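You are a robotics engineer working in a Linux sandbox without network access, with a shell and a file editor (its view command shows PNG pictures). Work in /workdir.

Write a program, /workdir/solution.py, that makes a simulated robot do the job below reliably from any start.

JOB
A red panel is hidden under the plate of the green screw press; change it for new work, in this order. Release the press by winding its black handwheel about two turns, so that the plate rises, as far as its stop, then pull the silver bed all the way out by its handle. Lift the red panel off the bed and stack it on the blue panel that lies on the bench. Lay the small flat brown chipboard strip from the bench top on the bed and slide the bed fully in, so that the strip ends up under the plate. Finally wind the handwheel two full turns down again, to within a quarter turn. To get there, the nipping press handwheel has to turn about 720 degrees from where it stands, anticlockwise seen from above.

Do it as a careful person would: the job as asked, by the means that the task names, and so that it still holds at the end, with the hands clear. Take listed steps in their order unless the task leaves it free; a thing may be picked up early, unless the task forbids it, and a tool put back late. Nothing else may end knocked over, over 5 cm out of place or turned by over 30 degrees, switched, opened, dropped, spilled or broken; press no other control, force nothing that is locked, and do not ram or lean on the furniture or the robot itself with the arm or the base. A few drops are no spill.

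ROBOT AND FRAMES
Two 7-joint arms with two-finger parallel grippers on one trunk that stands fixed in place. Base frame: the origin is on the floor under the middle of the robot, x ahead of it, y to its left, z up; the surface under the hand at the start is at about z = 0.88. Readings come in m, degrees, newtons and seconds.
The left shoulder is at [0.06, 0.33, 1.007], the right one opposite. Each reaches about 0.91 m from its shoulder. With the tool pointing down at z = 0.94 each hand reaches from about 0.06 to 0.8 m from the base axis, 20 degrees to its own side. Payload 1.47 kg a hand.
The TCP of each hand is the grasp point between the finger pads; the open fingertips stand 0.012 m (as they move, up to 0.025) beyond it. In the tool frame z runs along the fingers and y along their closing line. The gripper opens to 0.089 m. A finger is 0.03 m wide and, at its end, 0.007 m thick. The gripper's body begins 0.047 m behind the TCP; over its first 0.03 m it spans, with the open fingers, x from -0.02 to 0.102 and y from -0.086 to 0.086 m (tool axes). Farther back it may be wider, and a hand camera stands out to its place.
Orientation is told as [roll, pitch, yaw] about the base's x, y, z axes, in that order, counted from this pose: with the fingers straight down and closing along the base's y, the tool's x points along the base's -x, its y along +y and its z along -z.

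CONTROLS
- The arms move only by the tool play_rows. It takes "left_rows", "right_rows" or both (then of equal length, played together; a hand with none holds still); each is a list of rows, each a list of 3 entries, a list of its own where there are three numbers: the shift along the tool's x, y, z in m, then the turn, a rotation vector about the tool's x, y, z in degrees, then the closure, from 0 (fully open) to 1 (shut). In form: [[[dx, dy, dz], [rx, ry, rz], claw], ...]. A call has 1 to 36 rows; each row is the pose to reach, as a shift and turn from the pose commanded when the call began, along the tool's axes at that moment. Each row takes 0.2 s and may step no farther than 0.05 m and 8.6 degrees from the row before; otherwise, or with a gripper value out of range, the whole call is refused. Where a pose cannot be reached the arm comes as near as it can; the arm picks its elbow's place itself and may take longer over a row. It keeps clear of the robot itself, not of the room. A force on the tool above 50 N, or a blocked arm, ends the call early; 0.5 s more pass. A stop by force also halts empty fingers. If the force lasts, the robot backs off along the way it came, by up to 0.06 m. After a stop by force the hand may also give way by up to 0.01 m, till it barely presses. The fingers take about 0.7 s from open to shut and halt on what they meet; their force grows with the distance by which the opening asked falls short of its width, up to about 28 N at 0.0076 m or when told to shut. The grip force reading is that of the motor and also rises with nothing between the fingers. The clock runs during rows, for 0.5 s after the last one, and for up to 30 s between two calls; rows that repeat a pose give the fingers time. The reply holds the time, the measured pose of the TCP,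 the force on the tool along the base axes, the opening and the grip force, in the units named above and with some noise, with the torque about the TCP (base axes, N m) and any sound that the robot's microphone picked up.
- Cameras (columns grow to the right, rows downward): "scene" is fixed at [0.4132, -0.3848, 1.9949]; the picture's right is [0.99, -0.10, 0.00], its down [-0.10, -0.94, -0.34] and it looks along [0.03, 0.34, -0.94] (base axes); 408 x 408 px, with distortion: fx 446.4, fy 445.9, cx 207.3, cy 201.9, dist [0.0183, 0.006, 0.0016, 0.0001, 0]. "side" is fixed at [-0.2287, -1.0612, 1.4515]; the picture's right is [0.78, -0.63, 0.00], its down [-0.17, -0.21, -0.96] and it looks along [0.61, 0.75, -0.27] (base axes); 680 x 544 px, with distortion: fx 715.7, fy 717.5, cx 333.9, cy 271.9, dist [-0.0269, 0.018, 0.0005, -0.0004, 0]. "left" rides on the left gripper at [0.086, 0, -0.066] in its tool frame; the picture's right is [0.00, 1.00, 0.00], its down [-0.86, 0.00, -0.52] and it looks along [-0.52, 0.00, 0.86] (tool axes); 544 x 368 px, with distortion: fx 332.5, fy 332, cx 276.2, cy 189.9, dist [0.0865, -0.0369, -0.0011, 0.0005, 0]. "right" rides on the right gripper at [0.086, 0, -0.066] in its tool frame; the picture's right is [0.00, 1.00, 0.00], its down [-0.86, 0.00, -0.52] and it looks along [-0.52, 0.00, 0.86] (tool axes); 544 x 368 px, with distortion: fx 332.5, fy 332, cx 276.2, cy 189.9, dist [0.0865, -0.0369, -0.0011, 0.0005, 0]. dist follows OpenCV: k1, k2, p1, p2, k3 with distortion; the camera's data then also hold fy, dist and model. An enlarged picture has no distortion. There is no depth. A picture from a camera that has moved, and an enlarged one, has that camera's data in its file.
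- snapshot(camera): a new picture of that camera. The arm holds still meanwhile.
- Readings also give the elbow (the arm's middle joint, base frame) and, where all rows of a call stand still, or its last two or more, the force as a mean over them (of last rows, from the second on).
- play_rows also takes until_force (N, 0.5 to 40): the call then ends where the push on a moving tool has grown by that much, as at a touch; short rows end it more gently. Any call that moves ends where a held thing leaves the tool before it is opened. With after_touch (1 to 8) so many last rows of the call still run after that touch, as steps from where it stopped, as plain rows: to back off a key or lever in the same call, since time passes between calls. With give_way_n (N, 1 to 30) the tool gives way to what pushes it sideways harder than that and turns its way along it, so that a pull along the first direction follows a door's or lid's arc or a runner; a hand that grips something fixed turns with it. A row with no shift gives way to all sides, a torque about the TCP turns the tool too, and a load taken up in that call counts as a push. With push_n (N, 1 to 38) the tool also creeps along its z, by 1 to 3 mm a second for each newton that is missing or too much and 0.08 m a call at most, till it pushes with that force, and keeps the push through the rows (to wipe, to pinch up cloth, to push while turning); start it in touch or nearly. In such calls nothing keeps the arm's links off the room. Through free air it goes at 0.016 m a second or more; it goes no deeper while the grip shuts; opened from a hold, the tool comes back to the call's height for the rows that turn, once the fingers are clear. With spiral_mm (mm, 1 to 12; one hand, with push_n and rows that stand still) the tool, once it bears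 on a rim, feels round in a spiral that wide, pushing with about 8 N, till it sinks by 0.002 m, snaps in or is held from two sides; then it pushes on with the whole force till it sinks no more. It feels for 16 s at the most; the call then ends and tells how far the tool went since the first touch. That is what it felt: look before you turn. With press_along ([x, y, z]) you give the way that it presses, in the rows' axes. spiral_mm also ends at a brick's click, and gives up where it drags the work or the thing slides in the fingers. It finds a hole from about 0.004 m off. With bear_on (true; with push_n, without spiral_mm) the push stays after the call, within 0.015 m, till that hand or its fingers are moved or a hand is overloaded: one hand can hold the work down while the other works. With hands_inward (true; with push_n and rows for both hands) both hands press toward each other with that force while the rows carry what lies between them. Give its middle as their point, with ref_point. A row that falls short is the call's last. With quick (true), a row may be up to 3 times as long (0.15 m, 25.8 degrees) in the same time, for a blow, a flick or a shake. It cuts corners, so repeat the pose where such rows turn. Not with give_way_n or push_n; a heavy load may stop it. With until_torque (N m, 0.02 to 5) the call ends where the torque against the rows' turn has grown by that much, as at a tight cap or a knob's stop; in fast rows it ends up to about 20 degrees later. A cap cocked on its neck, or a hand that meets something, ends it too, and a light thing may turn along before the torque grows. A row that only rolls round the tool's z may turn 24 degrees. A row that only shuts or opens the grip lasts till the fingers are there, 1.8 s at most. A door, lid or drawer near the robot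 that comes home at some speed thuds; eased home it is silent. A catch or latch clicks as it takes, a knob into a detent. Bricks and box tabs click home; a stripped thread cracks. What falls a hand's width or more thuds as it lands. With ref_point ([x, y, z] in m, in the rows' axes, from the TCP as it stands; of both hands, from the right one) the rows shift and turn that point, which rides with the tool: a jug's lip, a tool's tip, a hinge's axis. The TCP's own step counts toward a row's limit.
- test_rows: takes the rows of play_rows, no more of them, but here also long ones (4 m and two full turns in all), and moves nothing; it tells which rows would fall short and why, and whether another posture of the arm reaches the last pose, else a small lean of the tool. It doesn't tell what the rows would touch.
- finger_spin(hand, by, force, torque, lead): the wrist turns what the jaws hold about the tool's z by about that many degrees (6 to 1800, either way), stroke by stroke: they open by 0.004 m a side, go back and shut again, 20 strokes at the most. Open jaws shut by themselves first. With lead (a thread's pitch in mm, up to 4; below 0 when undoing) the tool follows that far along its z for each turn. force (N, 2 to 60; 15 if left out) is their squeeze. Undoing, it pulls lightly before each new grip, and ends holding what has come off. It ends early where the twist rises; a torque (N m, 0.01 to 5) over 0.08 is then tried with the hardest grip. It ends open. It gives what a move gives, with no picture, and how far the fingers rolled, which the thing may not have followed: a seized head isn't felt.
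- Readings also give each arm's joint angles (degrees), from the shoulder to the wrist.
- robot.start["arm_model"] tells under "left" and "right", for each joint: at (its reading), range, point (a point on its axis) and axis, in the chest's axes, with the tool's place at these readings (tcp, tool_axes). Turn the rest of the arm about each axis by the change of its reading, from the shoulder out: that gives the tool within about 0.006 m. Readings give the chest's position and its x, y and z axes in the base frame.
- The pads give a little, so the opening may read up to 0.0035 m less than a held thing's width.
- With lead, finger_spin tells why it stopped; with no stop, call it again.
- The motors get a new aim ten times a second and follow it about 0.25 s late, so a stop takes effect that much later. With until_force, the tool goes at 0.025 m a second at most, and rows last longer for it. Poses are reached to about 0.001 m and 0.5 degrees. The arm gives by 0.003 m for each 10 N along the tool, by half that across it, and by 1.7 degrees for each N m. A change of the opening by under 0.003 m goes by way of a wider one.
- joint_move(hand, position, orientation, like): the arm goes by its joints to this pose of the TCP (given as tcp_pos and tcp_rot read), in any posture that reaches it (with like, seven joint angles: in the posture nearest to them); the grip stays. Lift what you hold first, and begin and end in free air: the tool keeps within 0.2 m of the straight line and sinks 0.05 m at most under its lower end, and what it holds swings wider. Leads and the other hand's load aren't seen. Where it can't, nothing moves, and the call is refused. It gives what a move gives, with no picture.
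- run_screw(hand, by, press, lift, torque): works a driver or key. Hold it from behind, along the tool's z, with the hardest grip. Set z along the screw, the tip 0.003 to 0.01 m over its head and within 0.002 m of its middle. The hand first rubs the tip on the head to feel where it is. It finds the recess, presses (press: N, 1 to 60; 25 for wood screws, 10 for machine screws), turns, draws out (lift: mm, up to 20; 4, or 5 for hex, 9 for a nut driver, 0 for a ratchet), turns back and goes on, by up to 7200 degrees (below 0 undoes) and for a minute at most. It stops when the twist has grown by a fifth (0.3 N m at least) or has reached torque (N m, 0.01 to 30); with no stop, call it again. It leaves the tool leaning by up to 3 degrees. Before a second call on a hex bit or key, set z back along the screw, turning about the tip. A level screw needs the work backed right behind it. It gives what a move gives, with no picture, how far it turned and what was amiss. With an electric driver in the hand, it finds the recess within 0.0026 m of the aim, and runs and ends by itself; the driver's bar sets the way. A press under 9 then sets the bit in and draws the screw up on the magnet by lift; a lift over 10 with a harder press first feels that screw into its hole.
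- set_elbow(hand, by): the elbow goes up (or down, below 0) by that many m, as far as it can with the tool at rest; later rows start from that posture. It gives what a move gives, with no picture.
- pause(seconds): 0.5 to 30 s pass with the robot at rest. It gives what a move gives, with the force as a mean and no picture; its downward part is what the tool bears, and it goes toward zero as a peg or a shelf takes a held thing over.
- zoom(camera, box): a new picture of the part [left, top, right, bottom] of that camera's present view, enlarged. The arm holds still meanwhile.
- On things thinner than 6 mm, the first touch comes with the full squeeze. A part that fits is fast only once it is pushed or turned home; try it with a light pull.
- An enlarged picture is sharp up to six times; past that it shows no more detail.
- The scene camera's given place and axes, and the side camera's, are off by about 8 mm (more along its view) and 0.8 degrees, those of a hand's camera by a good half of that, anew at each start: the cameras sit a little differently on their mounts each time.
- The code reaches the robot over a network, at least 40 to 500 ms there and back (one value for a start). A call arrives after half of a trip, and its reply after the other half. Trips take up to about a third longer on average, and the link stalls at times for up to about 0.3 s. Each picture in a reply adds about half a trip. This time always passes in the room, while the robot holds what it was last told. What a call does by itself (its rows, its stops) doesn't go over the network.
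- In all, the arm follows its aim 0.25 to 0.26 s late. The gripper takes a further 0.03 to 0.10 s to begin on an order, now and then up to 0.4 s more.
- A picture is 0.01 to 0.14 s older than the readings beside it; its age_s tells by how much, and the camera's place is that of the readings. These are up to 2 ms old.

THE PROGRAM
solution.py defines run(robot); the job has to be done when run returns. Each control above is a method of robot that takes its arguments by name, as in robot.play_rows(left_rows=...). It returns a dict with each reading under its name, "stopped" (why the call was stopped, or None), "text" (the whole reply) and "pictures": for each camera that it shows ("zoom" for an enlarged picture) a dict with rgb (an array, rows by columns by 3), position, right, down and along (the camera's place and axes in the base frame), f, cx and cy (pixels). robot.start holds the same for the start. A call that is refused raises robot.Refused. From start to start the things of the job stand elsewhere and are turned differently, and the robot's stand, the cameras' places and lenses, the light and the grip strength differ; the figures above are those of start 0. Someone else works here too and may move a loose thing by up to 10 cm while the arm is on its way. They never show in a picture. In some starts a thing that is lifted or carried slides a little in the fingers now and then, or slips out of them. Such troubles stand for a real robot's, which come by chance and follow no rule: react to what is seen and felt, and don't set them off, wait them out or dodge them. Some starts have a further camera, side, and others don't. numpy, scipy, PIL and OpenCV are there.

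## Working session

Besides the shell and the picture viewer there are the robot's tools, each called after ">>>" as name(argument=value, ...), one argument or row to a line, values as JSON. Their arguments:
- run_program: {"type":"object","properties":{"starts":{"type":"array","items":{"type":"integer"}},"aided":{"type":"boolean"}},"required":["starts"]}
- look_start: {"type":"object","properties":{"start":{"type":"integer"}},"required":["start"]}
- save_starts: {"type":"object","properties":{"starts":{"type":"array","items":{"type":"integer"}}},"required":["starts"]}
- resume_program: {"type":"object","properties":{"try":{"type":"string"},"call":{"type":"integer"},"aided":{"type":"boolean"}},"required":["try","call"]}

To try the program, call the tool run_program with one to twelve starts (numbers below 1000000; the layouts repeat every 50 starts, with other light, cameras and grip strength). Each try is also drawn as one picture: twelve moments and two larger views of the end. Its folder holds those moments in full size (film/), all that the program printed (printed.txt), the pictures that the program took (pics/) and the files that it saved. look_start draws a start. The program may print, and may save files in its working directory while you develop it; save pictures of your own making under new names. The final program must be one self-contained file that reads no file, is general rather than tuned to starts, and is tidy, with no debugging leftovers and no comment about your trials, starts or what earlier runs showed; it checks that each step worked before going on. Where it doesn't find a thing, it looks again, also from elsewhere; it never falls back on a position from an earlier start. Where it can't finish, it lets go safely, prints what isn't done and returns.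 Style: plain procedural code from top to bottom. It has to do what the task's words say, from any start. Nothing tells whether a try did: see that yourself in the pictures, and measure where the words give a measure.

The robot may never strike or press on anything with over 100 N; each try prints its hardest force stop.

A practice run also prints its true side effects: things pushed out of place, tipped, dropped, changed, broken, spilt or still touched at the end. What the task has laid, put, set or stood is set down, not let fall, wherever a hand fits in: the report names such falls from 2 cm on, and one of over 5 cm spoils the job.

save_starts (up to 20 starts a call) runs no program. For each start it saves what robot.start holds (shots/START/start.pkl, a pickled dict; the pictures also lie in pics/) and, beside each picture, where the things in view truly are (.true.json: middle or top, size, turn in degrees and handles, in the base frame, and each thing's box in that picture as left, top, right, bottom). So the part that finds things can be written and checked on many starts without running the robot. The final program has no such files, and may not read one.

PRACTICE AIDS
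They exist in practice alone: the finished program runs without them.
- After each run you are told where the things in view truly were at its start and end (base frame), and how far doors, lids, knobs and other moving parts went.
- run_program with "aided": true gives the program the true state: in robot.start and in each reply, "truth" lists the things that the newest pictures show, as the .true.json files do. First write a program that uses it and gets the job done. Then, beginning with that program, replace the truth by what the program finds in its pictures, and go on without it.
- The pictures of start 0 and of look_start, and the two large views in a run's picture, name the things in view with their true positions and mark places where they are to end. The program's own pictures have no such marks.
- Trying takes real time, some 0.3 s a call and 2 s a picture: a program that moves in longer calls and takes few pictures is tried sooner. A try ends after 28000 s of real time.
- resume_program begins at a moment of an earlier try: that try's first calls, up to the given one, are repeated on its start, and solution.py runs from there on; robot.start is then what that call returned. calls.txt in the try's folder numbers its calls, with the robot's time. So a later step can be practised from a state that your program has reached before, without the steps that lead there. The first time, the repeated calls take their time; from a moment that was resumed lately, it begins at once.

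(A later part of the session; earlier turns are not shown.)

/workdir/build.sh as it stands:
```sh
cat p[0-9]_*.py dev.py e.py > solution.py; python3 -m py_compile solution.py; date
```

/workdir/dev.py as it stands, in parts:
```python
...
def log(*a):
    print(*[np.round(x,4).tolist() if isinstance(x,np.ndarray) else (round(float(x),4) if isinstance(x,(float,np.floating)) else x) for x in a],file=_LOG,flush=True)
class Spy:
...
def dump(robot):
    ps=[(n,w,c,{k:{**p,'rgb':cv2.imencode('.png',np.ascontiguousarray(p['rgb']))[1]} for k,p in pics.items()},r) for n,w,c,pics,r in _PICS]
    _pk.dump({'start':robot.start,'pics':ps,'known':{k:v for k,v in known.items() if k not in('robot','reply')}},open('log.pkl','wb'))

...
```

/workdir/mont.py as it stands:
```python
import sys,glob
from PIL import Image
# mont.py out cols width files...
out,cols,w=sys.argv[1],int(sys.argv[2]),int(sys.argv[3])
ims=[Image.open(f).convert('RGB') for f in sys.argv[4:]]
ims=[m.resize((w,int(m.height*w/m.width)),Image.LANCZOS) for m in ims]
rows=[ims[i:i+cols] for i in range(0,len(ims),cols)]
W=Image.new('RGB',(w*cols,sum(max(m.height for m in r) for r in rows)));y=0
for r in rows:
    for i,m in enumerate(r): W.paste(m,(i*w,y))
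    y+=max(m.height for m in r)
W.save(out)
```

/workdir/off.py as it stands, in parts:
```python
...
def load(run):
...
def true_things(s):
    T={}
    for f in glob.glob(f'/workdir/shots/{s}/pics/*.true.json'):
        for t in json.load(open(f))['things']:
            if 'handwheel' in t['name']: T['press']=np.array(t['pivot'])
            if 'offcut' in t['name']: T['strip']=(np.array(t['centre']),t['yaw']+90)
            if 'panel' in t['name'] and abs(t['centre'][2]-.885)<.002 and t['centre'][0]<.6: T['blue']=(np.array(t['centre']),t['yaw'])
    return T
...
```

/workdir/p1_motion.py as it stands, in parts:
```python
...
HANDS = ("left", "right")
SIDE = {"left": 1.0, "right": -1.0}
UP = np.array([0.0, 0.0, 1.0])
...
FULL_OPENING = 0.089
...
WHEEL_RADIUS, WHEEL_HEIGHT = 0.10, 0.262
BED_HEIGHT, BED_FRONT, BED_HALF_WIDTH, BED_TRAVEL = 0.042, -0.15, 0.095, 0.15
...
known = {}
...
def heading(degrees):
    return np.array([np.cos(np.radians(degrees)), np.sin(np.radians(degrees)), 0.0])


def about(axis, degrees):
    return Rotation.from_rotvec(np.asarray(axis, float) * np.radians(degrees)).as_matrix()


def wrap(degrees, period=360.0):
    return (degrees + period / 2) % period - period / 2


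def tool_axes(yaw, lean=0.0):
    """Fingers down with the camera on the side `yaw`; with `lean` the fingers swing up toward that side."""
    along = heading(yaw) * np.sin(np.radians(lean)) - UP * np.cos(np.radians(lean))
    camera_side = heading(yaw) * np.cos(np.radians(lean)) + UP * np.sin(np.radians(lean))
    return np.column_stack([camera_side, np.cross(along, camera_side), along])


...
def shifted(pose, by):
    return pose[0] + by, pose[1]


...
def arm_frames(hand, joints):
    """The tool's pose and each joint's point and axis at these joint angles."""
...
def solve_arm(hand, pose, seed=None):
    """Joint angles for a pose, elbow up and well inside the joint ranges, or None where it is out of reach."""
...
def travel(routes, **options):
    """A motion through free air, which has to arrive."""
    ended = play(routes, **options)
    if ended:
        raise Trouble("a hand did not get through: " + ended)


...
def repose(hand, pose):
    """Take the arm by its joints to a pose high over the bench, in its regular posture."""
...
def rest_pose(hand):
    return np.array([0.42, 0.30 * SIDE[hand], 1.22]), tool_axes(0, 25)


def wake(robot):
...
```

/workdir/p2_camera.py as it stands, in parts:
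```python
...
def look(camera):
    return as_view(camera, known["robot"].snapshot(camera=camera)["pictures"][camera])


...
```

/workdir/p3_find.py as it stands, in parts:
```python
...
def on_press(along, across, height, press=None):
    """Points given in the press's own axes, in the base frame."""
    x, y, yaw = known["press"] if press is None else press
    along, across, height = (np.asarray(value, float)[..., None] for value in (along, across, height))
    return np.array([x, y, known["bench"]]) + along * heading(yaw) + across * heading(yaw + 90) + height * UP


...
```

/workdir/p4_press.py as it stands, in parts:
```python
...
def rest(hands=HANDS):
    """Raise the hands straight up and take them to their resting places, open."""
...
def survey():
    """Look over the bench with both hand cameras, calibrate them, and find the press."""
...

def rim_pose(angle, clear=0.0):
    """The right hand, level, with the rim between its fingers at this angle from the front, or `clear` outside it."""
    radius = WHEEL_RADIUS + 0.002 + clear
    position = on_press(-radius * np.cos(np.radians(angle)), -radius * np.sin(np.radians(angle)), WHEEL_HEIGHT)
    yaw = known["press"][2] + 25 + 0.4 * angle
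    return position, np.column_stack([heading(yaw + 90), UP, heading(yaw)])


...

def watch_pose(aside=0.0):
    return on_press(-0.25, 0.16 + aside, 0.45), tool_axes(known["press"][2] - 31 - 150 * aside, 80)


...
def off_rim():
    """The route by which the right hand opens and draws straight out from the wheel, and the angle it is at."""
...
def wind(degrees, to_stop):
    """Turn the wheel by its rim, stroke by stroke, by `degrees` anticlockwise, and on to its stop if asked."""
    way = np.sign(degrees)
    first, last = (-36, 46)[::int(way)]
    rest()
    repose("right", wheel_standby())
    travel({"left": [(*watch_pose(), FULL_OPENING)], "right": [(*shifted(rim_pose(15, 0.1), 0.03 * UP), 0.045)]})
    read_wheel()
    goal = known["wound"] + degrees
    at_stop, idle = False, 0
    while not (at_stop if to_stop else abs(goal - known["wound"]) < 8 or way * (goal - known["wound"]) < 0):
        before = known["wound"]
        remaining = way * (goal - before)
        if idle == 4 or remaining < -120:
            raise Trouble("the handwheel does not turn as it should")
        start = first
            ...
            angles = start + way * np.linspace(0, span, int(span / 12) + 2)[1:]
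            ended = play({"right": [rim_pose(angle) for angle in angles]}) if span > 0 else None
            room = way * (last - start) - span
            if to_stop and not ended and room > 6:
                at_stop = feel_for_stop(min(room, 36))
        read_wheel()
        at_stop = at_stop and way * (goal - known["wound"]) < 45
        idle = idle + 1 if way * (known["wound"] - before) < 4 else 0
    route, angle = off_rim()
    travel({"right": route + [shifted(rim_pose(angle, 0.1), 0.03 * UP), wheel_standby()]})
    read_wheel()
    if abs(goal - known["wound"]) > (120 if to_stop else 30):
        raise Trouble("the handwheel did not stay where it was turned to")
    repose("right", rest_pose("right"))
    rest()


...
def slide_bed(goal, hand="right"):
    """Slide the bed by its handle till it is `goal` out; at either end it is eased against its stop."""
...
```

```bash
cd /workdir && ls runs && ls runs/010_start9 runs/010_start9/pics | head -60 && cut -c1-260 runs/010_start9/log.txt
```

```text
003_start0
004_start0
005_start0
006_start0
007_start2
007_start9
008_start10
008_start13
008_start15
008_start5
008_start8
008_start9
009_start9
010_start9
runs/010_start9:
calls.txt
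film
film.png
log.pkl
log.txt
pics
printed.txt
solution.py

runs/010_start9/pics:
000_left.json
000_left.png
000_right.json
000_right.png
000_scene.json
000_scene.png
000_side.json
000_side.png
004_left.json
004_left.png
005_right.json
005_right.png
007_left.json
007_left.png
008_right.json
008_right.png
010_left.json
010_left.png
011_right.json
011_right.png
018_left.json
018_left.png
022_left.json
022_left.png
026_left.json
026_left.png
030_left.json
030_left.png
034_left.json
034_left.png
038_left.json
038_left.png
042_left.json
042_left.png
046_left.json
046_left.png
050_left.json
050_left.png
054_left.json
054_left.png
061_left.json
061_left.png
063_left.json
063_left.png
068_right.json
068_right.png
078_right.json
078_right.png
082_left.json
1 t=3.7 survey>repose joint_move {'hand': 'left'} | l n=0 p=[0.4198,0.2998,1.2198] F=[0.0,0.3,0.5] w=0.089 g=0.2 q=[5,-37,0,116,-2,75,6]
2 t=7.2 survey>repose joint_move {'hand': 'right'} | r n=0 p=[0.4198,-0.3003,1.2198] F=[-0.6,0.1,0.0] w=0.0885 g=0.0 q=[6,-37,0,116,-2,75,6]
3 t=None survey>look snapshot {'camera': 'left'}
4 t=None survey>look snapshot {'camera': 'right'}
5 t=9.6 survey   | l n=5 p=[0.5312,0.1721,1.3092] F=[0.0,-1.0,-0.7] w=0.089 g=0.1 q=[8,-30,9,120,-3,28,8] | r n=5 p=[0.5295,-0.1704,1.31] F=[0.9,0.6,-0.7] w=0.0885 g=0.1 q=[8,-30,9,120,-4,28,9]
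6 t=None survey>look snapshot {'camera': 'left'}
7 t=None survey>look snapshot {'camera': 'right'}
8 t=11.9 survey   | l n=5 p=[0.4623,0.172,1.11] F=[-0.7,-0.3,-0.1] w=0.089 g=0.1 q=[13,-39,8,147,0,27,7] | r n=5 p=[0.4606,-0.1736,1.1107] F=[-0.6,-0.3,-0.4] w=0.0885 g=0.0 q=[14,-40,7,148,0,27,7]
9 t=None survey>look snapshot {'camera': 'left'}
10 t=None survey>look snapshot {'camera': 'right'}
press [0.7968, 0.0699, 0.0729] 0.88
11 t=20.8 wind>rest   | l n=5 p=[0.4168,0.3004,1.2198] F=[0.6,0.5,-1.2] w=0.089 g=0.0 q=[5,-37,0,116,-2,76,6] | r n=5 p=[0.4206,-0.3034,1.2223] F=[0.1,0.0,-0.2] w=0.0885 g=0.1 q=[6,-36,0,115,-2,75,5]
12 t=24.8 wind>repose joint_move {'hand': 'right'} | r n=0 p=[0.5202,-0.1697,1.2299] F=[0.1,0.9,-0.3] w=0.0885 g=0.0 q=[69,-45,-46,129,-162,6,42]
13 t=27.4 wind   | l n=8 p=[0.5479,0.2316,1.3289] F=[0.6,0.4,0.5] w=0.089 g=0.0 q=[49,-38,-30,129,18,6,-37] | r n=8 p=[0.6024,0.0173,1.1723] F=[0.6,-0.5,-0.2] w=0.045 g=0.0 q=[123,-22,-84,113,-161,26,50]
14 t=None wind>read_wheel>look snapshot {'camera': 'left'}
    true wheel 719.6 known before None
15 t=32.8 wind>take_rim   | r n=9 p=[0.7152,0.1282,1.1419] F=[0.3,0.5,0.7] w=0.018 g=20.0 q=[65,39,-41,73,-108,19,45]
16 t=36.9 wind   | r n=7 p=[0.7252,-0.004,1.142] F=[-6.7,-3.9,0.0] w=0.0176 g=15.4 q=[51,56,-69,83,-31,-66,-13]
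17 t=None wind>read_wheel>look snapshot {'camera': 'left'}
    true wheel 636.5 known before 0.0
18 t=42.4 wind>take_rim   | r n=13 p=[0.7134,0.1298,1.1419] F=[-0.3,-0.6,1.4] w=0.018 g=23.0 q=[83,68,-83,85,1,-11,-24]
19 t=45.0 wind   | r n=7 p=[0.7219,-0.0041,1.1422] F=[-10.6,-5.8,0.0] w=0.0179 g=16.0 q=[51,53,-66,85,-32,-65,-17]
20 t=None wind>read_wheel>look snapshot {'camera': 'left'}
    true wheel 554.3 known before 81.0
21 t=50.7 wind>take_rim   | r n=13 p=[0.7137,0.1291,1.142] F=[0.6,-0.2,2.2] w=0.018 g=22.9 q=[83,68,-82,85,6,-11,-28]
22 t=53.4 wind   | r n=7 p=[0.7244,-0.0079,1.1421] F=[-6.3,-6.0,3.3] w=0.0177 g=16.4 q=[49,50,-61,86,-34,-62,-21]
23 t=None wind>read_wheel>look snapshot {'camera': 'left'}
    true wheel 467.8 known before 165.0
24 t=59.8 wind>take_rim   | r n=13 p=[0.7126,0.1276,1.1418] F=[0.3,-0.9,2.6] w=0.0181 g=23.0 q=[83,68,-80,85,14,-11,-37]
25 t=62.0 wind   | r n=7 p=[0.7211,-0.0046,1.1422] F=[-12.0,-7.2,0.4] w=0.0175 g=21.4 q=[46,46,-53,86,-37,-61,-26]
26 t=None wind>read_wheel>look snapshot {'camera': 'left'}
    true wheel 385.1 known before 260.0
27 t=67.1 wind>take_rim   | r n=10 p=[0.6955,0.0552,1.142] F=[0.1,0.5,3.1] w=0.0175 g=17.1 q=[71,43,-60,101,-10,-42,-44]
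28 t=68.6 wind   | r n=4 p=[0.7233,-0.005,1.1422] F=[-6.9,-1.7,0.8] w=0.0175 g=16.7 q=[44,45,-49,86,-38,-59,-28]
29 t=None wind>read_wheel>look snapshot {'camera': 'left'}
    true wheel 346.8 known before 334.0
30 t=74.1 wind>take_rim   | r n=13 p=[0.7141,0.1283,1.1419] F=[0.7,-0.7,2.6] w=0.0181 g=22.7 q=[83,69,-77,82,34,-10,-56]
31 t=76.7 wind   | r n=7 p=[0.7242,-0.0024,1.1419] F=[-7.2,-4.0,2.5] w=0.0176 g=15.9 q=[38,40,-37,87,-40,-55,-36]
32 t=None wind>read_wheel>look snapshot {'camera': 'left'}
    true wheel 264.9 known before 373.0
33 t=82.3 wind>take_rim   | r n=13 p=[0.7129,0.1299,1.1418] F=[-0.4,0.2,0.6] w=0.0179 g=22.7 q=[82,71,-77,77,56,-8,-77]
34 t=84.5 wind   | r n=7 p=[0.6983,0.0204,1.142] F=[5.1,0.9,0.1] w=0.0178 g=23.3 q=[35,31,-23,99,-33,-49,-54]
    > stopped in row 7 (right hand): the force on the tool passed its limit at 50 N (the readings are from after the stop); the commanded pose is now the measured one
35 t=None wind>read_wheel>look snapshot {'camera': 'left'}
    true wheel 199.9 known before 454.0
36 t=90.1 wind>take_rim   | r n=13 p=[0.7112,0.1327,1.1419] F=[-0.6,0.7,-0.1] w=0.0179 g=19.5 q=[65,60,-37,48,100,-28,-155]
37 t=92.9 wind   | r n=7 p=[0.7213,-0.0058,1.1419] F=[-8.7,-5.6,0.0] w=0.0177 g=16.3 q=[80,86,-104,104,168,70,-166]
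38 t=None wind>read_wheel>look snapshot {'camera': 'left'}
    true wheel 116.7 known before 519.0
39 t=98.9 wind>take_rim   | r n=13 p=[0.711,0.1307,1.142] F=[0.8,0.8,2.3] w=0.0182 g=19.5 q=[82,75,-80,72,80,-4,-97]
40 t=101.5 wind   | r n=7 p=[0.7215,-0.0024,1.1421] F=[-7.9,-4.9,-0.5] w=0.0175 g=15.7 q=[23,35,-14,90,-44,-50,-47]
41 t=None wind>read_wheel>look snapshot {'camera': 'left'}
    true wheel 36.9 known before 612.0
42 t=106.9 wind>take_rim   | r n=11 p=[0.6949,0.0786,1.142] F=[0.5,0.8,1.2] w=0.0175 g=16.4 q=[53,34,-20,97,19,-39,-93]
43 t=108.2 wind   | r n=3 p=[0.6969,0.0326,1.1421] F=[-12.0,-2.2,3.1] w=0.0175 g=17.1 q=[32,28,-10,103,-18,-44,-71]
44 t=110.8 wind>feel_for_stop  {'until_force': 11} | r n=11 p=[0.7081,0.0162,1.142] F=[0.5,0.6,2.6] w=0.0175 g=16.8 q=[13,38,-2,83,-58,-50,-42]
    > stopped in row 10 (right hand): the force on the tool changed by as much as was asked; the commanded pose now lies on the row's line, as far along as the tool got
45 t=113.6 wind>feel_for_stop  {'until_force': 11} | r n=7 p=[0.7095,0.0161,1.142] F=[0.0,0.7,1.1] w=0.0175 g=16.7 q=[-33,77,87,92,-69,-2,-98]
    > stopped in row 4 (right hand): the force on the tool changed by as much as was asked; the commanded pose now lies on the row's line, as far along as the tool got
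46 t=None wind>read_wheel>look snapshot {'camera': 'left'}
    true wheel 0.1 known before 682.0
47 t=117.0 wind   | r n=10 p=[0.5203,-0.1708,1.2314] F=[-0.3,0.1,-0.9] w=0.0452 g=0.0 q=[-51,-26,38,140,-53,-60,-33]
48 t=None wind>read_wheel>look snapshot {'camera': 'left'}
    true wheel 0.1 known before 719.0
49 t=120.9 wind>repose joint_move {'hand': 'right'} | r n=0 p=[0.4192,-0.3,1.2199] F=[0.4,-0.7,-0.4] w=0.0452 g=0.0 q=[6,-37,0,116,-2,75,6]
50 t=123.5 wind>rest   | l n=9 p=[0.4231,0.3026,1.2202] F=[0.2,0.6,-0.4] w=0.089 g=0.1 q=[5,-36,0,116,-2,75,5] | r n=9 p=[0.4206,-0.3005,1.2211] F=[-0.4,-0.1,0.4] w=0.0888 g=0.0 q=[6,-36,0,115,-2,76,6]
wound 719.0
51 t=127.2 slide_bed>read_bed   | r n=11 p=[0.5686,0.0685,1.0741] F=[-0.3,-0.1,-0.8] w=0.07 g=0.0 q=[29,29,17,63,-16,80,-44]
52 t=None slide_bed>read_bed>look snapshot {'camera': 'right'}
53 t=129.4 slide_bed   | r n=3 p=[0.6106,0.069,0.9592] F=[-0.7,0.4,-1.0] w=0.0317 g=0.1 q=[27,36,15,70,-18,65,-43]
54 t=132.1 slide_bed  {'until_force': 8} | r n=6 p=[0.6063,0.0702,0.931] F=[0.1,0.0,0.1] w=0.0317 g=0.0 q=[27,36,15,74,-19,61,-42]
55 t=133.3 slide_bed>set_opening   | r n=1 p=[0.6041,0.0706,0.9304] F=[-3.12,-1.51,0.4] w=0.0097 g=28.1 q=[27,36,15,75,-19,61,-42]
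56 t=136.1 slide_bed   | r n=10 p=[0.4676,0.0703,0.9304] F=[2.8,2.5,-1.5] w=0.0097 g=28.0 q=[29,16,19,106,-17,51,-32]
57 t=139.0 slide_bed  {'until_force': 14} | r n=11 p=[0.4537,0.0703,0.9306] F=[2.9,1.0,0.6] w=0.0097 g=28.1 q=[30,14,19,108,-18,51,-31]
    > stopped in row 11 (right hand): the force on the tool changed by as much as was asked; the commanded pose now lies on the row's line, as far along as the tool got
58 t=140.3 slide_bed   | r n=2 p=[0.4554,0.0703,0.9714] F=[-0.1,-0.4,0.2] w=0.0325 g=0.0 q=[29,12,20,104,-15,57,-33]
59 t=141.6 slide_bed>read_bed   | r n=3 p=[0.4135,0.068,1.072] F=[1.1,0.0,-0.1] w=0.0704 g=0.1 q=[30,4,22,97,-11,71,-33]
60 t=None slide_bed>read_bed>look snapshot {'camera': 'right'}
bed 0.15
61 t=145.3 rest   | l n=12 p=[0.4231,0.3022,1.2203] F=[-1.0,0.7,0.3] w=0.089 g=0.1 q=[5,-36,0,116,-2,75,5] | r n=12 p=[0.4172,-0.2994,1.2209] F=[0.3,0.5,0.2] w=0.0888 g=0.0 q=[5,-37,0,116,-2,76,6]
62 t=148.5    | l n=8 p=[0.5985,0.1989,1.0813] F=[-1.1,0.0,-0.2] w=0.089 g=0.1 q=[7,2,8,99,-5,63,17] | r n=8 p=[0.5929,-0.0639,1.0803] F=[0.3,-0.6,0.5] w=0.0888 g=0.0 q=[12,13,19,86,-13,68,35]
63 t=None look snapshot {'camera': 'left'}
64 t=None look snapshot {'camera': 'right'}
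```

```bash
cd /workdir && cat > t7.py <<'EOF'
exec(open('off.py').read())
d,V=load('010_start9')
print(known['arm_model']['right']['range'])
def rp(angle,m,k,clear=0):
    radius=.102+clear
    p=on_press(-radius*np.cos(np.radians(angle)),-radius*np.sin(np.radians(angle)),WHEEL_HEIGHT)
    return p,about(heading(m+k*(angle-m)),90)@tool_axes(m+k*(angle-m),90)
for press in ((.795,.07,0),(.745,-.13,0),(.795,-.13,0),(.745,.07,0)):
    known['press']=np.array(press)
    b=np.degrees(np.arctan2(press[1]+.33,press[0]-.06))
    for off,k,lo,hi in ((22,.15,-42,38),(25,0,-40,35)):
        m=b+off
        print(press,'m',round(m),k, rp(m,m,k)[1][:,0].round(2))
        q=np.array([10,20,0,90,90,45,0.])
        for a in np.linspace(lo,hi,5):
            r=solve_arm('right',rp(m+a,m,k),q)
            print('   ',a,None if r is None else r.round())
            if r is not None: q=r
EOF
python3 t7.py
```

```text
[[-175.0, 175.0], [-116.0, 118.0], [-175.0, 175.0], [-3.0, 181.0], [-175.0, 175.0], [-95.0, 178.0], [-175.0, 175.0]]
(0.795, 0.07, 0) m 51 0.15 [ 0.77 -0.64  0.  ]
    -42.0 [ 28.  19.   1.  93. 145.  27. -59.]
    -22.0 [ 25.  18.   0.  96. 135.  32. -49.]
    -2.0 [ 20.  21.  -0.  94. 125.  38. -42.]
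    18.0 [ 16.  26.  -0.  87. 117.  43. -35.]
    38.0 [ 14.  34.  -0.  76. 110.  46. -28.]
(0.795, 0.07, 0) m 54 0 [ 0.8  -0.59 -0.  ]
    -40.0 [ 24.  20.   2.  95. 127.  36. -44.]
    -21.25 [ 22.  20.   0.  95. 124.  40. -41.]
    -2.5 [ 18.  22.  -0.  93. 120.  42. -38.]
    16.25 [ 16.  26.  -0.  86. 117.  43. -34.]
    35.0 [ 15.  33.  -0.  77. 113.  43. -30.]
(0.745, -0.13, 0) m 38 0.15 [ 0.62 -0.79  0.  ]
    -42.0 [ 16.  -4.   1. 122. 149.  32. -63.]
    -22.0 [ 11.  -5.  -1. 124. 137.  37. -54.]
    -2.0 [  5.  -2.  -1. 122. 127.  44. -46.]
    18.0 [  0.   3.  -1. 117. 120.  50. -41.]
    38.0 [ -3.  10.  -0. 109. 114.  54. -37.]
(0.745, -0.13, 0) m 41 0 [ 0.66 -0.75  0.  ]
    -40.0 [ 11.  -3.   0. 123. 131.  41. -49.]
    -21.25 [  7.  -3.  -0. 123. 126.  45. -46.]
    -2.5 [  3.  -1.  -1. 121. 122.  48. -43.]
    16.25 [ -0.   4.  -0. 116. 119.  50. -41.]
    35.0 [ -2.   9.  -0. 110. 117.  51. -39.]
(0.795, -0.13, 0) m 37 0.15 [ 0.6 -0.8  0. ]
    -42.0 [ 15.   5.   0. 112. 149.  31. -62.]
    -22.0 [ 11.   4.  -0. 114. 137.  36. -53.]
    -2.0 [  5.   7.  -0. 112. 127.  42. -46.]
    18.0 [  1.  12.  -0. 106. 120.  47. -40.]
    38.0 [ -2.  19.  -0.  97. 114.  51. -35.]
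(0.795, -0.13, 0) m 40 0 [ 0.65 -0.76  0.  ]
    -40.0 [ 11.   6.   0. 113. 130.  40. -48.]
    -21.25 [  7.   6.  -0. 113. 126.  43. -45.]
    -2.5 [  3.   8.  -0. 111. 122.  46. -42.]
    16.25 [  0.  12.  -0. 106. 119.  48. -39.]
    35.0 [ -1.  18.  -0.  98. 117.  48. -37.]
(0.745, 0.07, 0) m 52 0.15 [ 0.79 -0.61  0.  ]
    -42.0 [ 29.  11.   2. 104. 148.  29. -61.]
    -22.0 [ 26.  10.   0. 107. 136.  35. -52.]
    -2.0 [ 21.  12.  -0. 105. 127.  40. -44.]
    18.0 [ 17.  18.  -0.  99. 119.  45. -38.]
    38.0 [ 14.  25.  -0.  89. 113.  49. -32.]
(0.745, 0.07, 0) m 55 0 [ 0.82 -0.57 -0.  ]
    -40.0 [ 25.  11.   2. 106. 129.  38. -47.]
    -21.25 [ 22.  11.   0. 106. 126.  42. -44.]
    -2.5 [ 19.  14.  -0. 104. 122.  44. -41.]
    16.25 [ 16.  18.  -0.  98. 118.  46. -38.]
    35.0 [ 15.  24.  -0.  90. 116.  46. -35.]
```

```bash
cd /workdir && python3 - <<'EOF'
import re
s=open('p4_press.py').read()
old=s[s.index('def rim_pose'):s.index('def watch_pose')]
new='''def stroke_middle():
    """The rim's angle at the middle of a stroke: to the right of the arm's line, so that the wrist stays well bent."""
    reach = on_press(0, 0, 0) - arm_frames("right", np.zeros(7))[2][0]
    return np.degrees(np.arctan2(reach[1], reach[0])) + 25 - known["press"][2]


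def rim_pose(angle, clear=0.0):
    """The right hand, level, with the rim between its fingers at this angle from the front, or `clear` outside it."""
    radius = WHEEL_RADIUS + 0.002 + clear
    position = on_press(-radius * np.cos(np.radians(angle)), -radius * np.sin(np.radians(angle)), WHEEL_HEIGHT)
    yaw = known["press"][2] + 0.9 * stroke_middle() + 0.1 * angle
    return position, np.column_stack([heading(yaw - 90), -UP, heading(yaw)])


def wheel_standby():
    return shifted(rim_pose(stroke_middle() - 20, 0.1), 0.04 * UP)


'''
s=s.replace(old,new)
s=s.replace('''    first, last = (-36, 46)[::int(way)]
    rest()
    repose("right", wheel_standby())
    travel({"left": [(*watch_pose(), FULL_OPENING)], "right": [(*shifted(rim_pose(15, 0.1), 0.03 * UP), 0.045)]})
''','''    first, last = stroke_middle() - 41 * way, stroke_middle() + 41 * way
    rest()
    travel({"left": [(*watch_pose(), FULL_OPENING)], "right": [(*wheel_standby(), 0.045)]})
''')
s=s.replace('''    route, angle = off_rim()
    travel({"right": route + [shifted(rim_pose(angle, 0.1), 0.03 * UP), wheel_standby()]})
''','''    route, angle = off_rim()
    travel({"right": route + [shifted(rim_pose(angle, 0.1), 0.04 * UP), wheel_standby()]})
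''')
s=s.replace('''    repose("right", rest_pose("right"))
    rest()
''','''    rest()
''')
open('p4_press.py','w').write(s)
EOF
cat > t7.py <<'EOF'
exec(open('off.py').read())
d,V=load('010_start9')
for press in ((.795,.07,0),(.745,-.13,0)):
    known['press']=np.array(press)
    a,b=rest_pose('right'),wheel_standby()
    print(b, np.linalg.det(b[1]))
    q=solve_arm('right',a)
    sw=Rotation.from_matrix(a[1].T@b[1]).as_rotvec()
    for t in np.linspace(0,1,8):
        q=solve_arm('right',(a[0]+t*(b[0]-a[0]),a[1]@Rotation.from_rotvec(t*sw).as_matrix()),q); print(q.round())
EOF
python3 t7.py; ls runs/010_start9/pics | tail -6; python3 mont.py v/m.png 2 544 runs/010_start9/pics/082_left.png runs/010_start9/pics/083_right.png
```

```text
(array([ 0.6267, -0.0417,  1.182 ]), array([[ 0.7832, -0.    ,  0.6218],
       [-0.6218, -0.    ,  0.7832],
       [ 0.    , -1.    ,  0.    ]])) 1.0
[  6. -37.   0. 116.  -3.  76.   6.]
[  7. -34.  -1. 117.   8.  69.   9.]
[  8. -31.  -2. 120.  20.  60.  10.]
[  9. -27.  -2. 122.  34.  51.   8.]
[ 12. -23.  -1. 124.  51.  42.   1.]
[ 16. -17.  -1. 123.  74.  35. -11.]
[ 18.  -9.  -1. 120. 100.  34. -26.]
[ 20.  -1.  -0. 115. 123.  39. -40.]
(array([ 0.5568, -0.2033,  1.182 ]), array([[ 0.6331, -0.    ,  0.7741],
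       [-0.7741, -0.    ,  0.6331],
       [ 0.    , -1.    ,  0.    ]])) 1.0
[  6. -37.   0. 116.  -3.  76.   6.]
[  5. -37.  -2. 120.   8.  68.   8.]
[  3. -37.  -3. 124.  20.  60.   7.]
[  2. -37.  -3. 129.  34.  53.   4.]
[  2. -36.  -3. 134.  51.  45.  -2.]
[  4. -33.  -3. 137.  72.  39. -11.]
[  5. -30.  -2. 138.  96.  37. -24.]
[  5. -25.  -1. 139. 119.  41. -37.]
078_right.json
078_right.png
082_left.json
082_left.png
083_right.json
083_right.png
```

View /workdir/v/m.png

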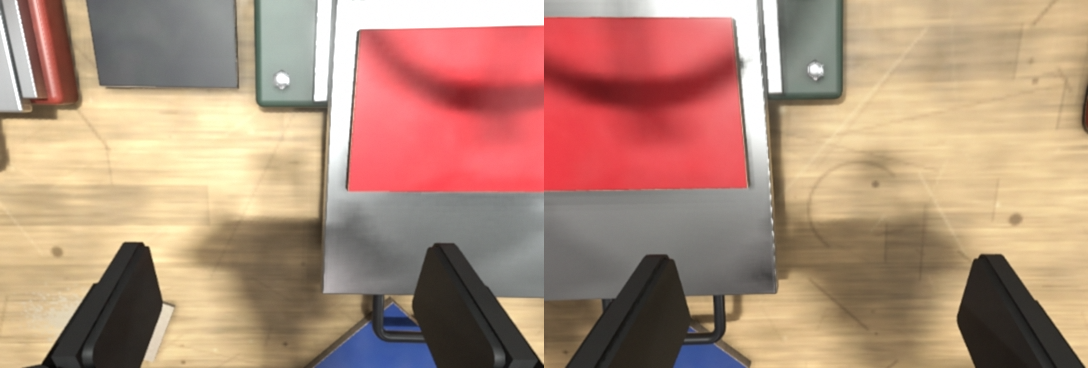

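```bash
cd /workdir
cat > t7.py <<'EOF'
exec(open('off.py').read())
for s in range(30):
    T=true_things(s)
    p=T['press']; b=T.get('blue'); st=T.get('strip')
    print(s,p[:2].round(3),'blue',b[0][:2].round(3),round(wrap(b[1],180)),'rel',(b[0]-p)[:2].round(3),'| strip',st[0][:2].round(3),round(wrap(st[1],180)),'rel',(st[0]-p)[:2].round(3))
EOF
python3 t7.py; python3 -c "
import json
for t in json.load(open('/workdir/runs/010_start9/pics/082_left.json')).items(): print(t)
" | head -20; cat shots/0/pics/000_scene.true.json | python3 -c "
import json,sys
for t in json.load(sys.stdin)['things']: print({k:v for k,v in t.items() if k!='box'})"
```

```text
0 [0.795 0.02 ] blue [ 0.372 -0.268] -29 rel [-0.423 -0.288] | strip [0.561 0.107] -58 rel [-0.234  0.087]
1 [0.745 0.02 ] blue [ 0.411 -0.272] 57 rel [-0.334 -0.292] | strip [0.471 0.141] -79 rel [-0.274  0.121]
2 [0.795 0.02 ] blue [ 0.505 -0.296] -3 rel [-0.29  -0.316] | strip [0.457 0.036] -36 rel [-0.338  0.016]
3 [0.745 0.02 ] blue [ 0.49  -0.169] -65 rel [-0.255 -0.189] | strip [0.286 0.221] 4 rel [-0.459  0.201]
4 [0.745 0.07 ] blue [ 0.367 -0.096] 49 rel [-0.378 -0.166] | strip [0.317 0.244] -83 rel [-0.428  0.174]
5 [0.795 0.02 ] blue [ 0.447 -0.107] -14 rel [-0.348 -0.127] | strip [0.396 0.455] -41 rel [-0.399  0.435]
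6 [ 0.745 -0.03 ] blue [ 0.307 -0.093] -72 rel [-0.438 -0.063] | strip [0.368 0.095] -55 rel [-0.377  0.125]
7 [ 0.795 -0.03 ] blue [ 0.412 -0.04 ] 89 rel [-0.383 -0.01 ] | strip [0.404 0.135] 65 rel [-0.391  0.165]
8 [0.745 0.02 ] blue [ 0.407 -0.358] -44 rel [-0.338 -0.378] | strip [0.567 0.075] -66 rel [-0.178  0.055]
9 [0.795 0.07 ] blue [0.371 0.107] -44 rel [-0.424  0.037] | strip [0.428 0.332] -22 rel [-0.367  0.262]
10 [ 0.795 -0.13 ] blue [ 0.53  -0.326] 36 rel [-0.265 -0.196] | strip [0.349 0.221] -33 rel [-0.446  0.351]
11 [0.795 0.02 ] blue [ 0.535 -0.241] -90 rel [-0.26  -0.261] | strip [0.456 0.075] -65 rel [-0.339  0.055]
12 [ 0.745 -0.03 ] blue [ 0.318 -0.435] 1 rel [-0.427 -0.405] | strip [0.433 0.28 ] 22 rel [-0.312  0.31 ]
13 [0.795 0.02 ] blue [0.509 0.046] 75 rel [-0.286  0.026] | strip [0.404 0.377] -46 rel [-0.391  0.357]
14 [0.745 0.07 ] blue [ 0.35 -0.24] -64 rel [-0.395 -0.31 ] | strip [0.44  0.292] -58 rel [-0.305  0.222]
15 [0.745 0.02 ] blue [0.364 0.078] 8 rel [-0.381  0.058] | strip [0.39  0.179] -2 rel [-0.355  0.159]
16 [0.745 0.02 ] blue [0.494 0.041] 77 rel [-0.251  0.021] | strip [0.42  0.219] -20 rel [-0.325  0.199]
17 [ 0.745 -0.03 ] blue [ 0.402 -0.089] 8 rel [-0.343 -0.059] | strip [0.357 0.219] -2 rel [-0.388  0.249]
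18 [0.795 0.07 ] blue [0.488 0.047] -4 rel [-0.307 -0.023] | strip [0.426 0.408] -80 rel [-0.369  0.338]
19 [ 0.745 -0.03 ] blue [ 0.335 -0.088] 17 rel [-0.41  -0.058] | strip [0.569 0.207] -72 rel [-0.176  0.237]
20 [0.745 0.02 ] blue [0.386 0.051] 19 rel [-0.359  0.031] | strip [0.334 0.214] 72 rel [-0.411  0.194]
21 [0.795 0.02 ] blue [ 0.384 -0.369] -25 rel [-0.411 -0.389] | strip [0.382 0.153] 44 rel [-0.413  0.133]
22 [ 0.745 -0.03 ] blue [ 0.495 -0.194] -26 rel [-0.25  -0.164] | strip [0.36  0.053] -90 rel [-0.385  0.083]
23 [ 0.745 -0.03 ] blue [ 0.36  -0.315] -34 rel [-0.385 -0.285] | strip [0.336 0.096] -19 rel [-0.409  0.126]
24 [ 0.795 -0.03 ] blue [ 0.464 -0.245] 67 rel [-0.331 -0.215] | strip [0.392 0.218] 48 rel [-0.403  0.248]
25 [0.795 0.02 ] blue [ 0.549 -0.171] 7 rel [-0.246 -0.191] | strip [0.564 0.288] -23 rel [-0.231  0.268]
26 [0.745 0.02 ] blue [0.476 0.03 ] -19 rel [-0.269  0.01 ] | strip [0.423 0.383] 88 rel [-0.322  0.363]
27 [ 0.745 -0.03 ] blue [ 0.508 -0.114] -87 rel [-0.237 -0.084] | strip [0.315 0.387] -20 rel [-0.43   0.417]
28 [ 0.745 -0.03 ] blue [ 0.333 -0.161] 66 rel [-0.412 -0.131] | strip [0.349 0.369] 68 rel [-0.396  0.399]
29 [ 0.745 -0.03 ] blue [ 0.352 -0.28 ] 77 rel [-0.393 -0.25 ] | strip [0.297 0.347] 43 rel [-0.448  0.377]
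('position', [0.6648, 0.1986, 1.1681])
('right', [0.0019, -1.0, -0.0002])
('down', [-0.9614, -0.0019, 0.275])
('along', [-0.275, -0.0003, -0.9614])
('f', 332.5)
('cx', 276.2)
('cy', 189.9)
('fy', 332.0)
('dist', [0.0865, -0.0369, -0.0011, 0.0005, 0])
('model', 'radial')
('age_s', 0.047)
{'name': 'nipping press handwheel', 'centre': [0.783, 0.02, 1.146], 'handles': [[0.695, 0.019, 1.192]], 'moves': 'turns', 'axis': [0.0, 0.0, -1.0], 'pivot': [0.795, 0.02, 1.142], 'now': 719.6, 'shut_open': [0.0, 1080.0]}
{'name': 'nipping press bed', 'centre': [0.757, 0.02, 0.917], 'handles': [[0.605, 0.02, 0.922]], 'moves': 'slides', 'axis': [-1.0, 0.0, 0.0], 'now': 0.0, 'shut_open': [0.0, 0.15]}
{'name': 'paper-faced lid panel', 'centre': [0.795, 0.02, 0.927], 'size': [0.16, 0.11, 0.01], 'yaw': -90.0, 'tilt': 0, 'foot_top_z': [0.922, 0.932]}
{'name': 'paper-faced lid panel', 'centre': [0.372, -0.268, 0.885], 'size': [0.16, 0.11, 0.01], 'yaw': -29.0, 'tilt': 0, 'foot_top_z': [0.88, 0.89]}
{'name': 'chipboard offcut', 'centre': [0.561, 0.107, 0.882], 'size': [0.03, 0.07, 0.004], 'yaw': 32.0, 'tilt': 0, 'foot_top_z': [0.88, 0.884]}
```

```bash
cd /workdir && cat > e.py <<'EOF'
def run(robot):
    robot=Spy(robot); wake(robot)
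    try:
        survey(); log('press',known['press'],known['bench'])
        wind(720,True); log('wound',known['wound'])
        slide_bed(BED_TRAVEL); log('bed',known['pulled'])
        rest()
        travel({h:[(on_press(-.22,.08*SIDE[h],.2),tool_axes(0,15))] for h in HANDS})
        for h in HANDS: look(h)
    finally: dump(robot)
EOF
sed -i 's/on_press(-.22,.08\*SIDE/on_press(-.22,.11*SIDE/' e.py; sh build.sh
```

```text
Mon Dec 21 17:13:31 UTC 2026
```

>>> run_program(
  starts=[13,21,10],
  aided=true,
)

```text
start 13: the program crashed; ended at 57 s after 31 calls; force stops 8, the hardest at 91 N; side effects: none; picture: runs/011_start13/film.png
truly, at the start (base frame, m): nipping press handwheel middle [0.783, 0.02, 1.146], turned to 719.6 degrees (shut 0.0, open 1080.0); nipping press bed middle [0.757, 0.02, 0.917], slid to 0.0 (shut 0.0, open 0.15); paper-faced lid panel middle [0.795, 0.02, 0.927], turned -90.0 degrees; paper-faced lid panel middle [0.509, 0.046, 0.885], turned 75.0 degrees; chipboard offcut middle [0.404, 0.377, 0.882], turned -136.0 degrees
truly, at the end (base frame, m): nipping press handwheel middle [0.786, 0.011, 1.146], turned to 674.4 degrees (shut 0.0, open 1080.0); nipping press bed middle [0.757, 0.02, 0.917], slid to 0.0 (shut 0.0, open 0.15); paper-faced lid panel middle [0.795, 0.02, 0.927], turned -90.0 degrees; paper-faced lid panel middle [0.509, 0.046, 0.885], turned 75.0 degrees; chipboard offcut middle [0.404, 0.377, 0.882], turned -136.0 degrees; nipping press platen middle [0.795, 0.02, 0.956], slid to 0.0169 (shut 0.0, open 0.027); starch paste tub middle [0.86, -0.22, 0.895], turned -90.0 degrees; foil press lever middle [0.83, 0.333, 1.26], turned to -0.0 degrees (shut 0.0, open 60.0); desk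 lamp plug middle [1.086, -0.09, 1.08], turned -90.0 degrees; paste brush middle [0.73, -0.335, 0.888], turned 0.0 degrees; foil press switch middle [0.733, 0.385, 1.108], turned to -8.0 degrees (shut -8.0, open 8.0); desk lamp middle [1.01, -0.362, 1.108], turned 0.0 degrees; desk lamp cord middle [1.059, -0.104, 0.934]; sanding block middle [0.67, -0.42, 0.895], turned 0.0 degrees; foil press dial middle [0.728, 0.462, 1.108], turned to -60.0 degrees (shut -60.0, open 60.0); paper-faced lid panel middle [0.733, 0.24, 0.885], turned 0.0 degrees
truly, parts that move: nipping press handwheel turns from 0 (shut) to 1080 (open) degrees: 719.6 at the start, 674 to 719.6 on the way, 674.4 at the end; nipping press bed slides from 0 (shut) to 150 (open) mm: 0 at the start, 0 to 0 on the way, 0 at the end; foil press switch turns from -8 (shut) to 8 (open) degrees: -8 at the start, -8 to -8 on the way, -8 at the end; foil press dial turns from -60 (shut) to 60 (open) degrees: -60 at the start, -60 to -60 on the way, -60 at the end; foil press lever turns from 0 (shut) to 60 (open) degrees: -0 at the start, -0 to -0 on the way, -0 at the end; hot foil head slides from 0 (shut) to 40 (open) mm: -0 at the start, -0 to -0 on the way, -0 at the end; panels drawer slides from 0 (shut) to 340 (open) mm: 0 at the start, 0 to 0 on the way, 0 at the end; nipping press platen slides from 0 (shut) to 27 (open) mm: 18 at the start, 16.9 to 18 on the way, 16.9 at the end
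Traceback (most recent call last):
  File "solution.py", line 740, in run
    wind(720,True); log('wound',known['wound'])
    ~~~~^^^^^^^^^^
  File "solution.py", line 634, in wind
    raise Trouble("the handwheel does not turn as it should")
<run_path>.Trouble: the handwheel does not turn as it should

start 21: the program crashed; ended at 43 s after 27 calls; force stops 6, the hardest at 62 N; side effects: none; picture: runs/011_start21/film.png
truly, at the start (base frame, m): nipping press handwheel middle [0.783, 0.02, 1.146], turned to 719.6 degrees (shut 0.0, open 1080.0); nipping press bed middle [0.757, 0.02, 0.917], slid to 0.0 (shut 0.0, open 0.15); paper-faced lid panel middle [0.384, -0.369, 0.885], turned 155.0 degrees; chipboard offcut middle [0.382, 0.153, 0.882], turned -46.0 degrees
truly, at the end (base frame, m): nipping press handwheel middle [0.787, 0.011, 1.146], turned to 672.1 degrees (shut 0.0, open 1080.0); nipping press bed middle [0.757, 0.02, 0.917], slid to 0.0 (shut 0.0, open 0.15); paper-faced lid panel middle [0.384, -0.369, 0.885], turned 155.0 degrees; chipboard offcut middle [0.382, 0.153, 0.882], turned -46.0 degrees; nipping press platen middle [0.795, 0.02, 0.956], slid to 0.0168 (shut 0.0, open 0.027); starch paste tub middle [0.86, -0.22, 0.895], turned -90.0 degrees; foil press lever middle [0.83, 0.333, 1.26], turned to -0.0 degrees (shut 0.0, open 60.0); desk lamp plug middle [1.086, -0.09, 1.08], turned -90.0 degrees; paste brush middle [0.73, -0.335, 0.888], turned 0.0 degrees; foil press switch middle [0.733, 0.385, 1.108], turned to -8.0 degrees (shut -8.0, open 8.0); desk lamp middle [1.01, -0.362, 1.108], turned 0.0 degrees; desk lamp cord middle [1.059, -0.104, 0.934]; sanding block middle [0.67, -0.42, 0.895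], turned 0.0 degrees; foil press dial middle [0.728, 0.462, 1.108], turned to -60.0 degrees (shut -60.0, open 60.0); desk lamp switch middle [1.057, -0.29, 0.902], slid to -0.0 (shut 0.0, open 0.002); rubber stamp middle [0.77, -0.49, 0.919], turned -90.0 degrees
truly, parts that move: nipping press handwheel turns from 0 (shut) to 1080 (open) degrees: 719.6 at the start, 671.9 to 719.6 on the way, 672.1 at the end; nipping press bed slides from 0 (shut) to 150 (open) mm: 0 at the start, 0 to 0 on the way, 0 at the end; foil press switch turns from -8 (shut) to 8 (open) degrees: -8 at the start, -8 to -8 on the way, -8 at the end; foil press dial turns from -60 (shut) to 60 (open) degrees: -60 at the start, -60 to -60 on the way, -60 at the end; foil press lever turns from 0 (shut) to 60 (open) degrees: -0 at the start, -0 to -0 on the way, -0 at the end; hot foil head slides from 0 (shut) to 40 (open) mm: -0 at the start, -0 to -0 on the way, -0 at the end; panels drawer slides from 0 (shut) to 340 (open) mm: 0 at the start, 0 to 0 on the way, 0 at the end; nipping press platen slides from 0 (shut) to 27 (open) mm: 18 at the start, 16.8 to 18 on the way, 16.8 at the end
Traceback (most recent call last):
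  File "solution.py", line 740, in run
    wind(720,True); log('wound',known['wound'])
    ~~~~^^^^^^^^^^
  File "solution.py", line 634, in wind
    raise Trouble("the handwheel does not turn as it should")
<run_path>.Trouble: the handwheel does not turn as it should

start 10: the program ran to its end; ended at 142 s after 65 calls; force stops 7, the hardest at 50 N; side effects: panel red was dragged, not carried; picture: runs/011_start10/film.png
truly, at the start (base frame, m): nipping press handwheel middle [0.782, -0.13, 1.146], turned to 719.6 degrees (shut 0.0, open 1080.0); nipping press bed middle [0.757, -0.13, 0.917], slid to 0.0 (shut 0.0, open 0.15); paper-faced lid panel middle [0.795, -0.13, 0.927], turned -90.0 degrees; paper-faced lid panel middle [0.53, -0.326, 0.885], turned -144.0 degrees; chipboard offcut middle [0.349, 0.221, 0.882], turned -123.0 degrees; nipping press bed plate top [0.795, -0.13, 0.922], turned -90.0 degrees
truly, at the end (base frame, m): nipping press handwheel middle [0.782, -0.13, 1.146], turned to 0.0 degrees (shut 0.0, open 1080.0); nipping press bed middle [0.607, -0.13, 0.917], slid to 0.15 (shut 0.0, open 0.15); paper-faced lid panel middle [0.645, -0.13, 0.927], turned -90.0 degrees; paper-faced lid panel middle [0.53, -0.326, 0.885], turned -144.0 degrees; chipboard offcut middle [0.349, 0.221, 0.882], turned -123.0 degrees; nipping press bed plate top [0.645, -0.13, 0.922], turned -90.0 degrees; paper-faced lid panel middle [0.638, 0.09, 0.885], turned 0.0 degrees; nipping press platen middle [0.795, -0.13, 0.973], slid to 0.0 (shut 0.0, open 0.027); foil press switch middle [0.733, 0.235, 1.108], turned to -8.0 degrees (shut -8.0, open 8.0); paste brush middle [0.73, -0.485, 0.888], turned 0.0 degrees; panels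 drawer middle [0.434, -0.033, 0.749], slid to 0.0 (shut 0.0, open 0.34); starch paste tub middle [0.86, -0.37, 0.895], turned -90.0 degrees; foil press dial middle [0.728, 0.312, 1.108], turned to -60.0 degrees (shut -60.0, open 60.0); foil press lever middle [0.83, 0.183, 1.26], turned to -0.0 degrees (shut 0.0, open 60.0); hot foil head middle [0.795, 0.274, 1.008], slid to -0.0 (shut 0.0, open 0.04); sanding block middle [0.67, -0.57, 0.895], turned 0.0 degrees
truly, parts that move: nipping press handwheel turns from 0 (shut) to 1080 (open) degrees: 719.6 at the start, 0 to 719.6 on the way, 0 at the end; nipping press bed slides from 0 (shut) to 150 (open) mm: 0 at the start, 0 to 150 on the way, 150 at the end; foil press dial turns from -60 (shut) to 60 (open) degrees: -60 at the start, -60 to -60 on the way, -60 at the end; foil press switch turns from -8 (shut) to 8 (open) degrees: -8 at the start, -8 to -8 on the way, -8 at the end; foil press lever turns from 0 (shut) to 60 (open) degrees: -0 at the start, -0 to -0 on the way, -0 at the end; hot foil head slides from 0 (shut) to 40 (open) mm: -0 at the start, -0 to -0 on the way, -0 at the end; nipping press platen slides from 0 (shut) to 27 (open) mm: 18 at the start, 0 to 18 on the way, 0 at the end; foil press bed slides from 0 (shut) to 150 (open) mm: 0 at the start, 0 to 0 on the way, 0 at the end
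```

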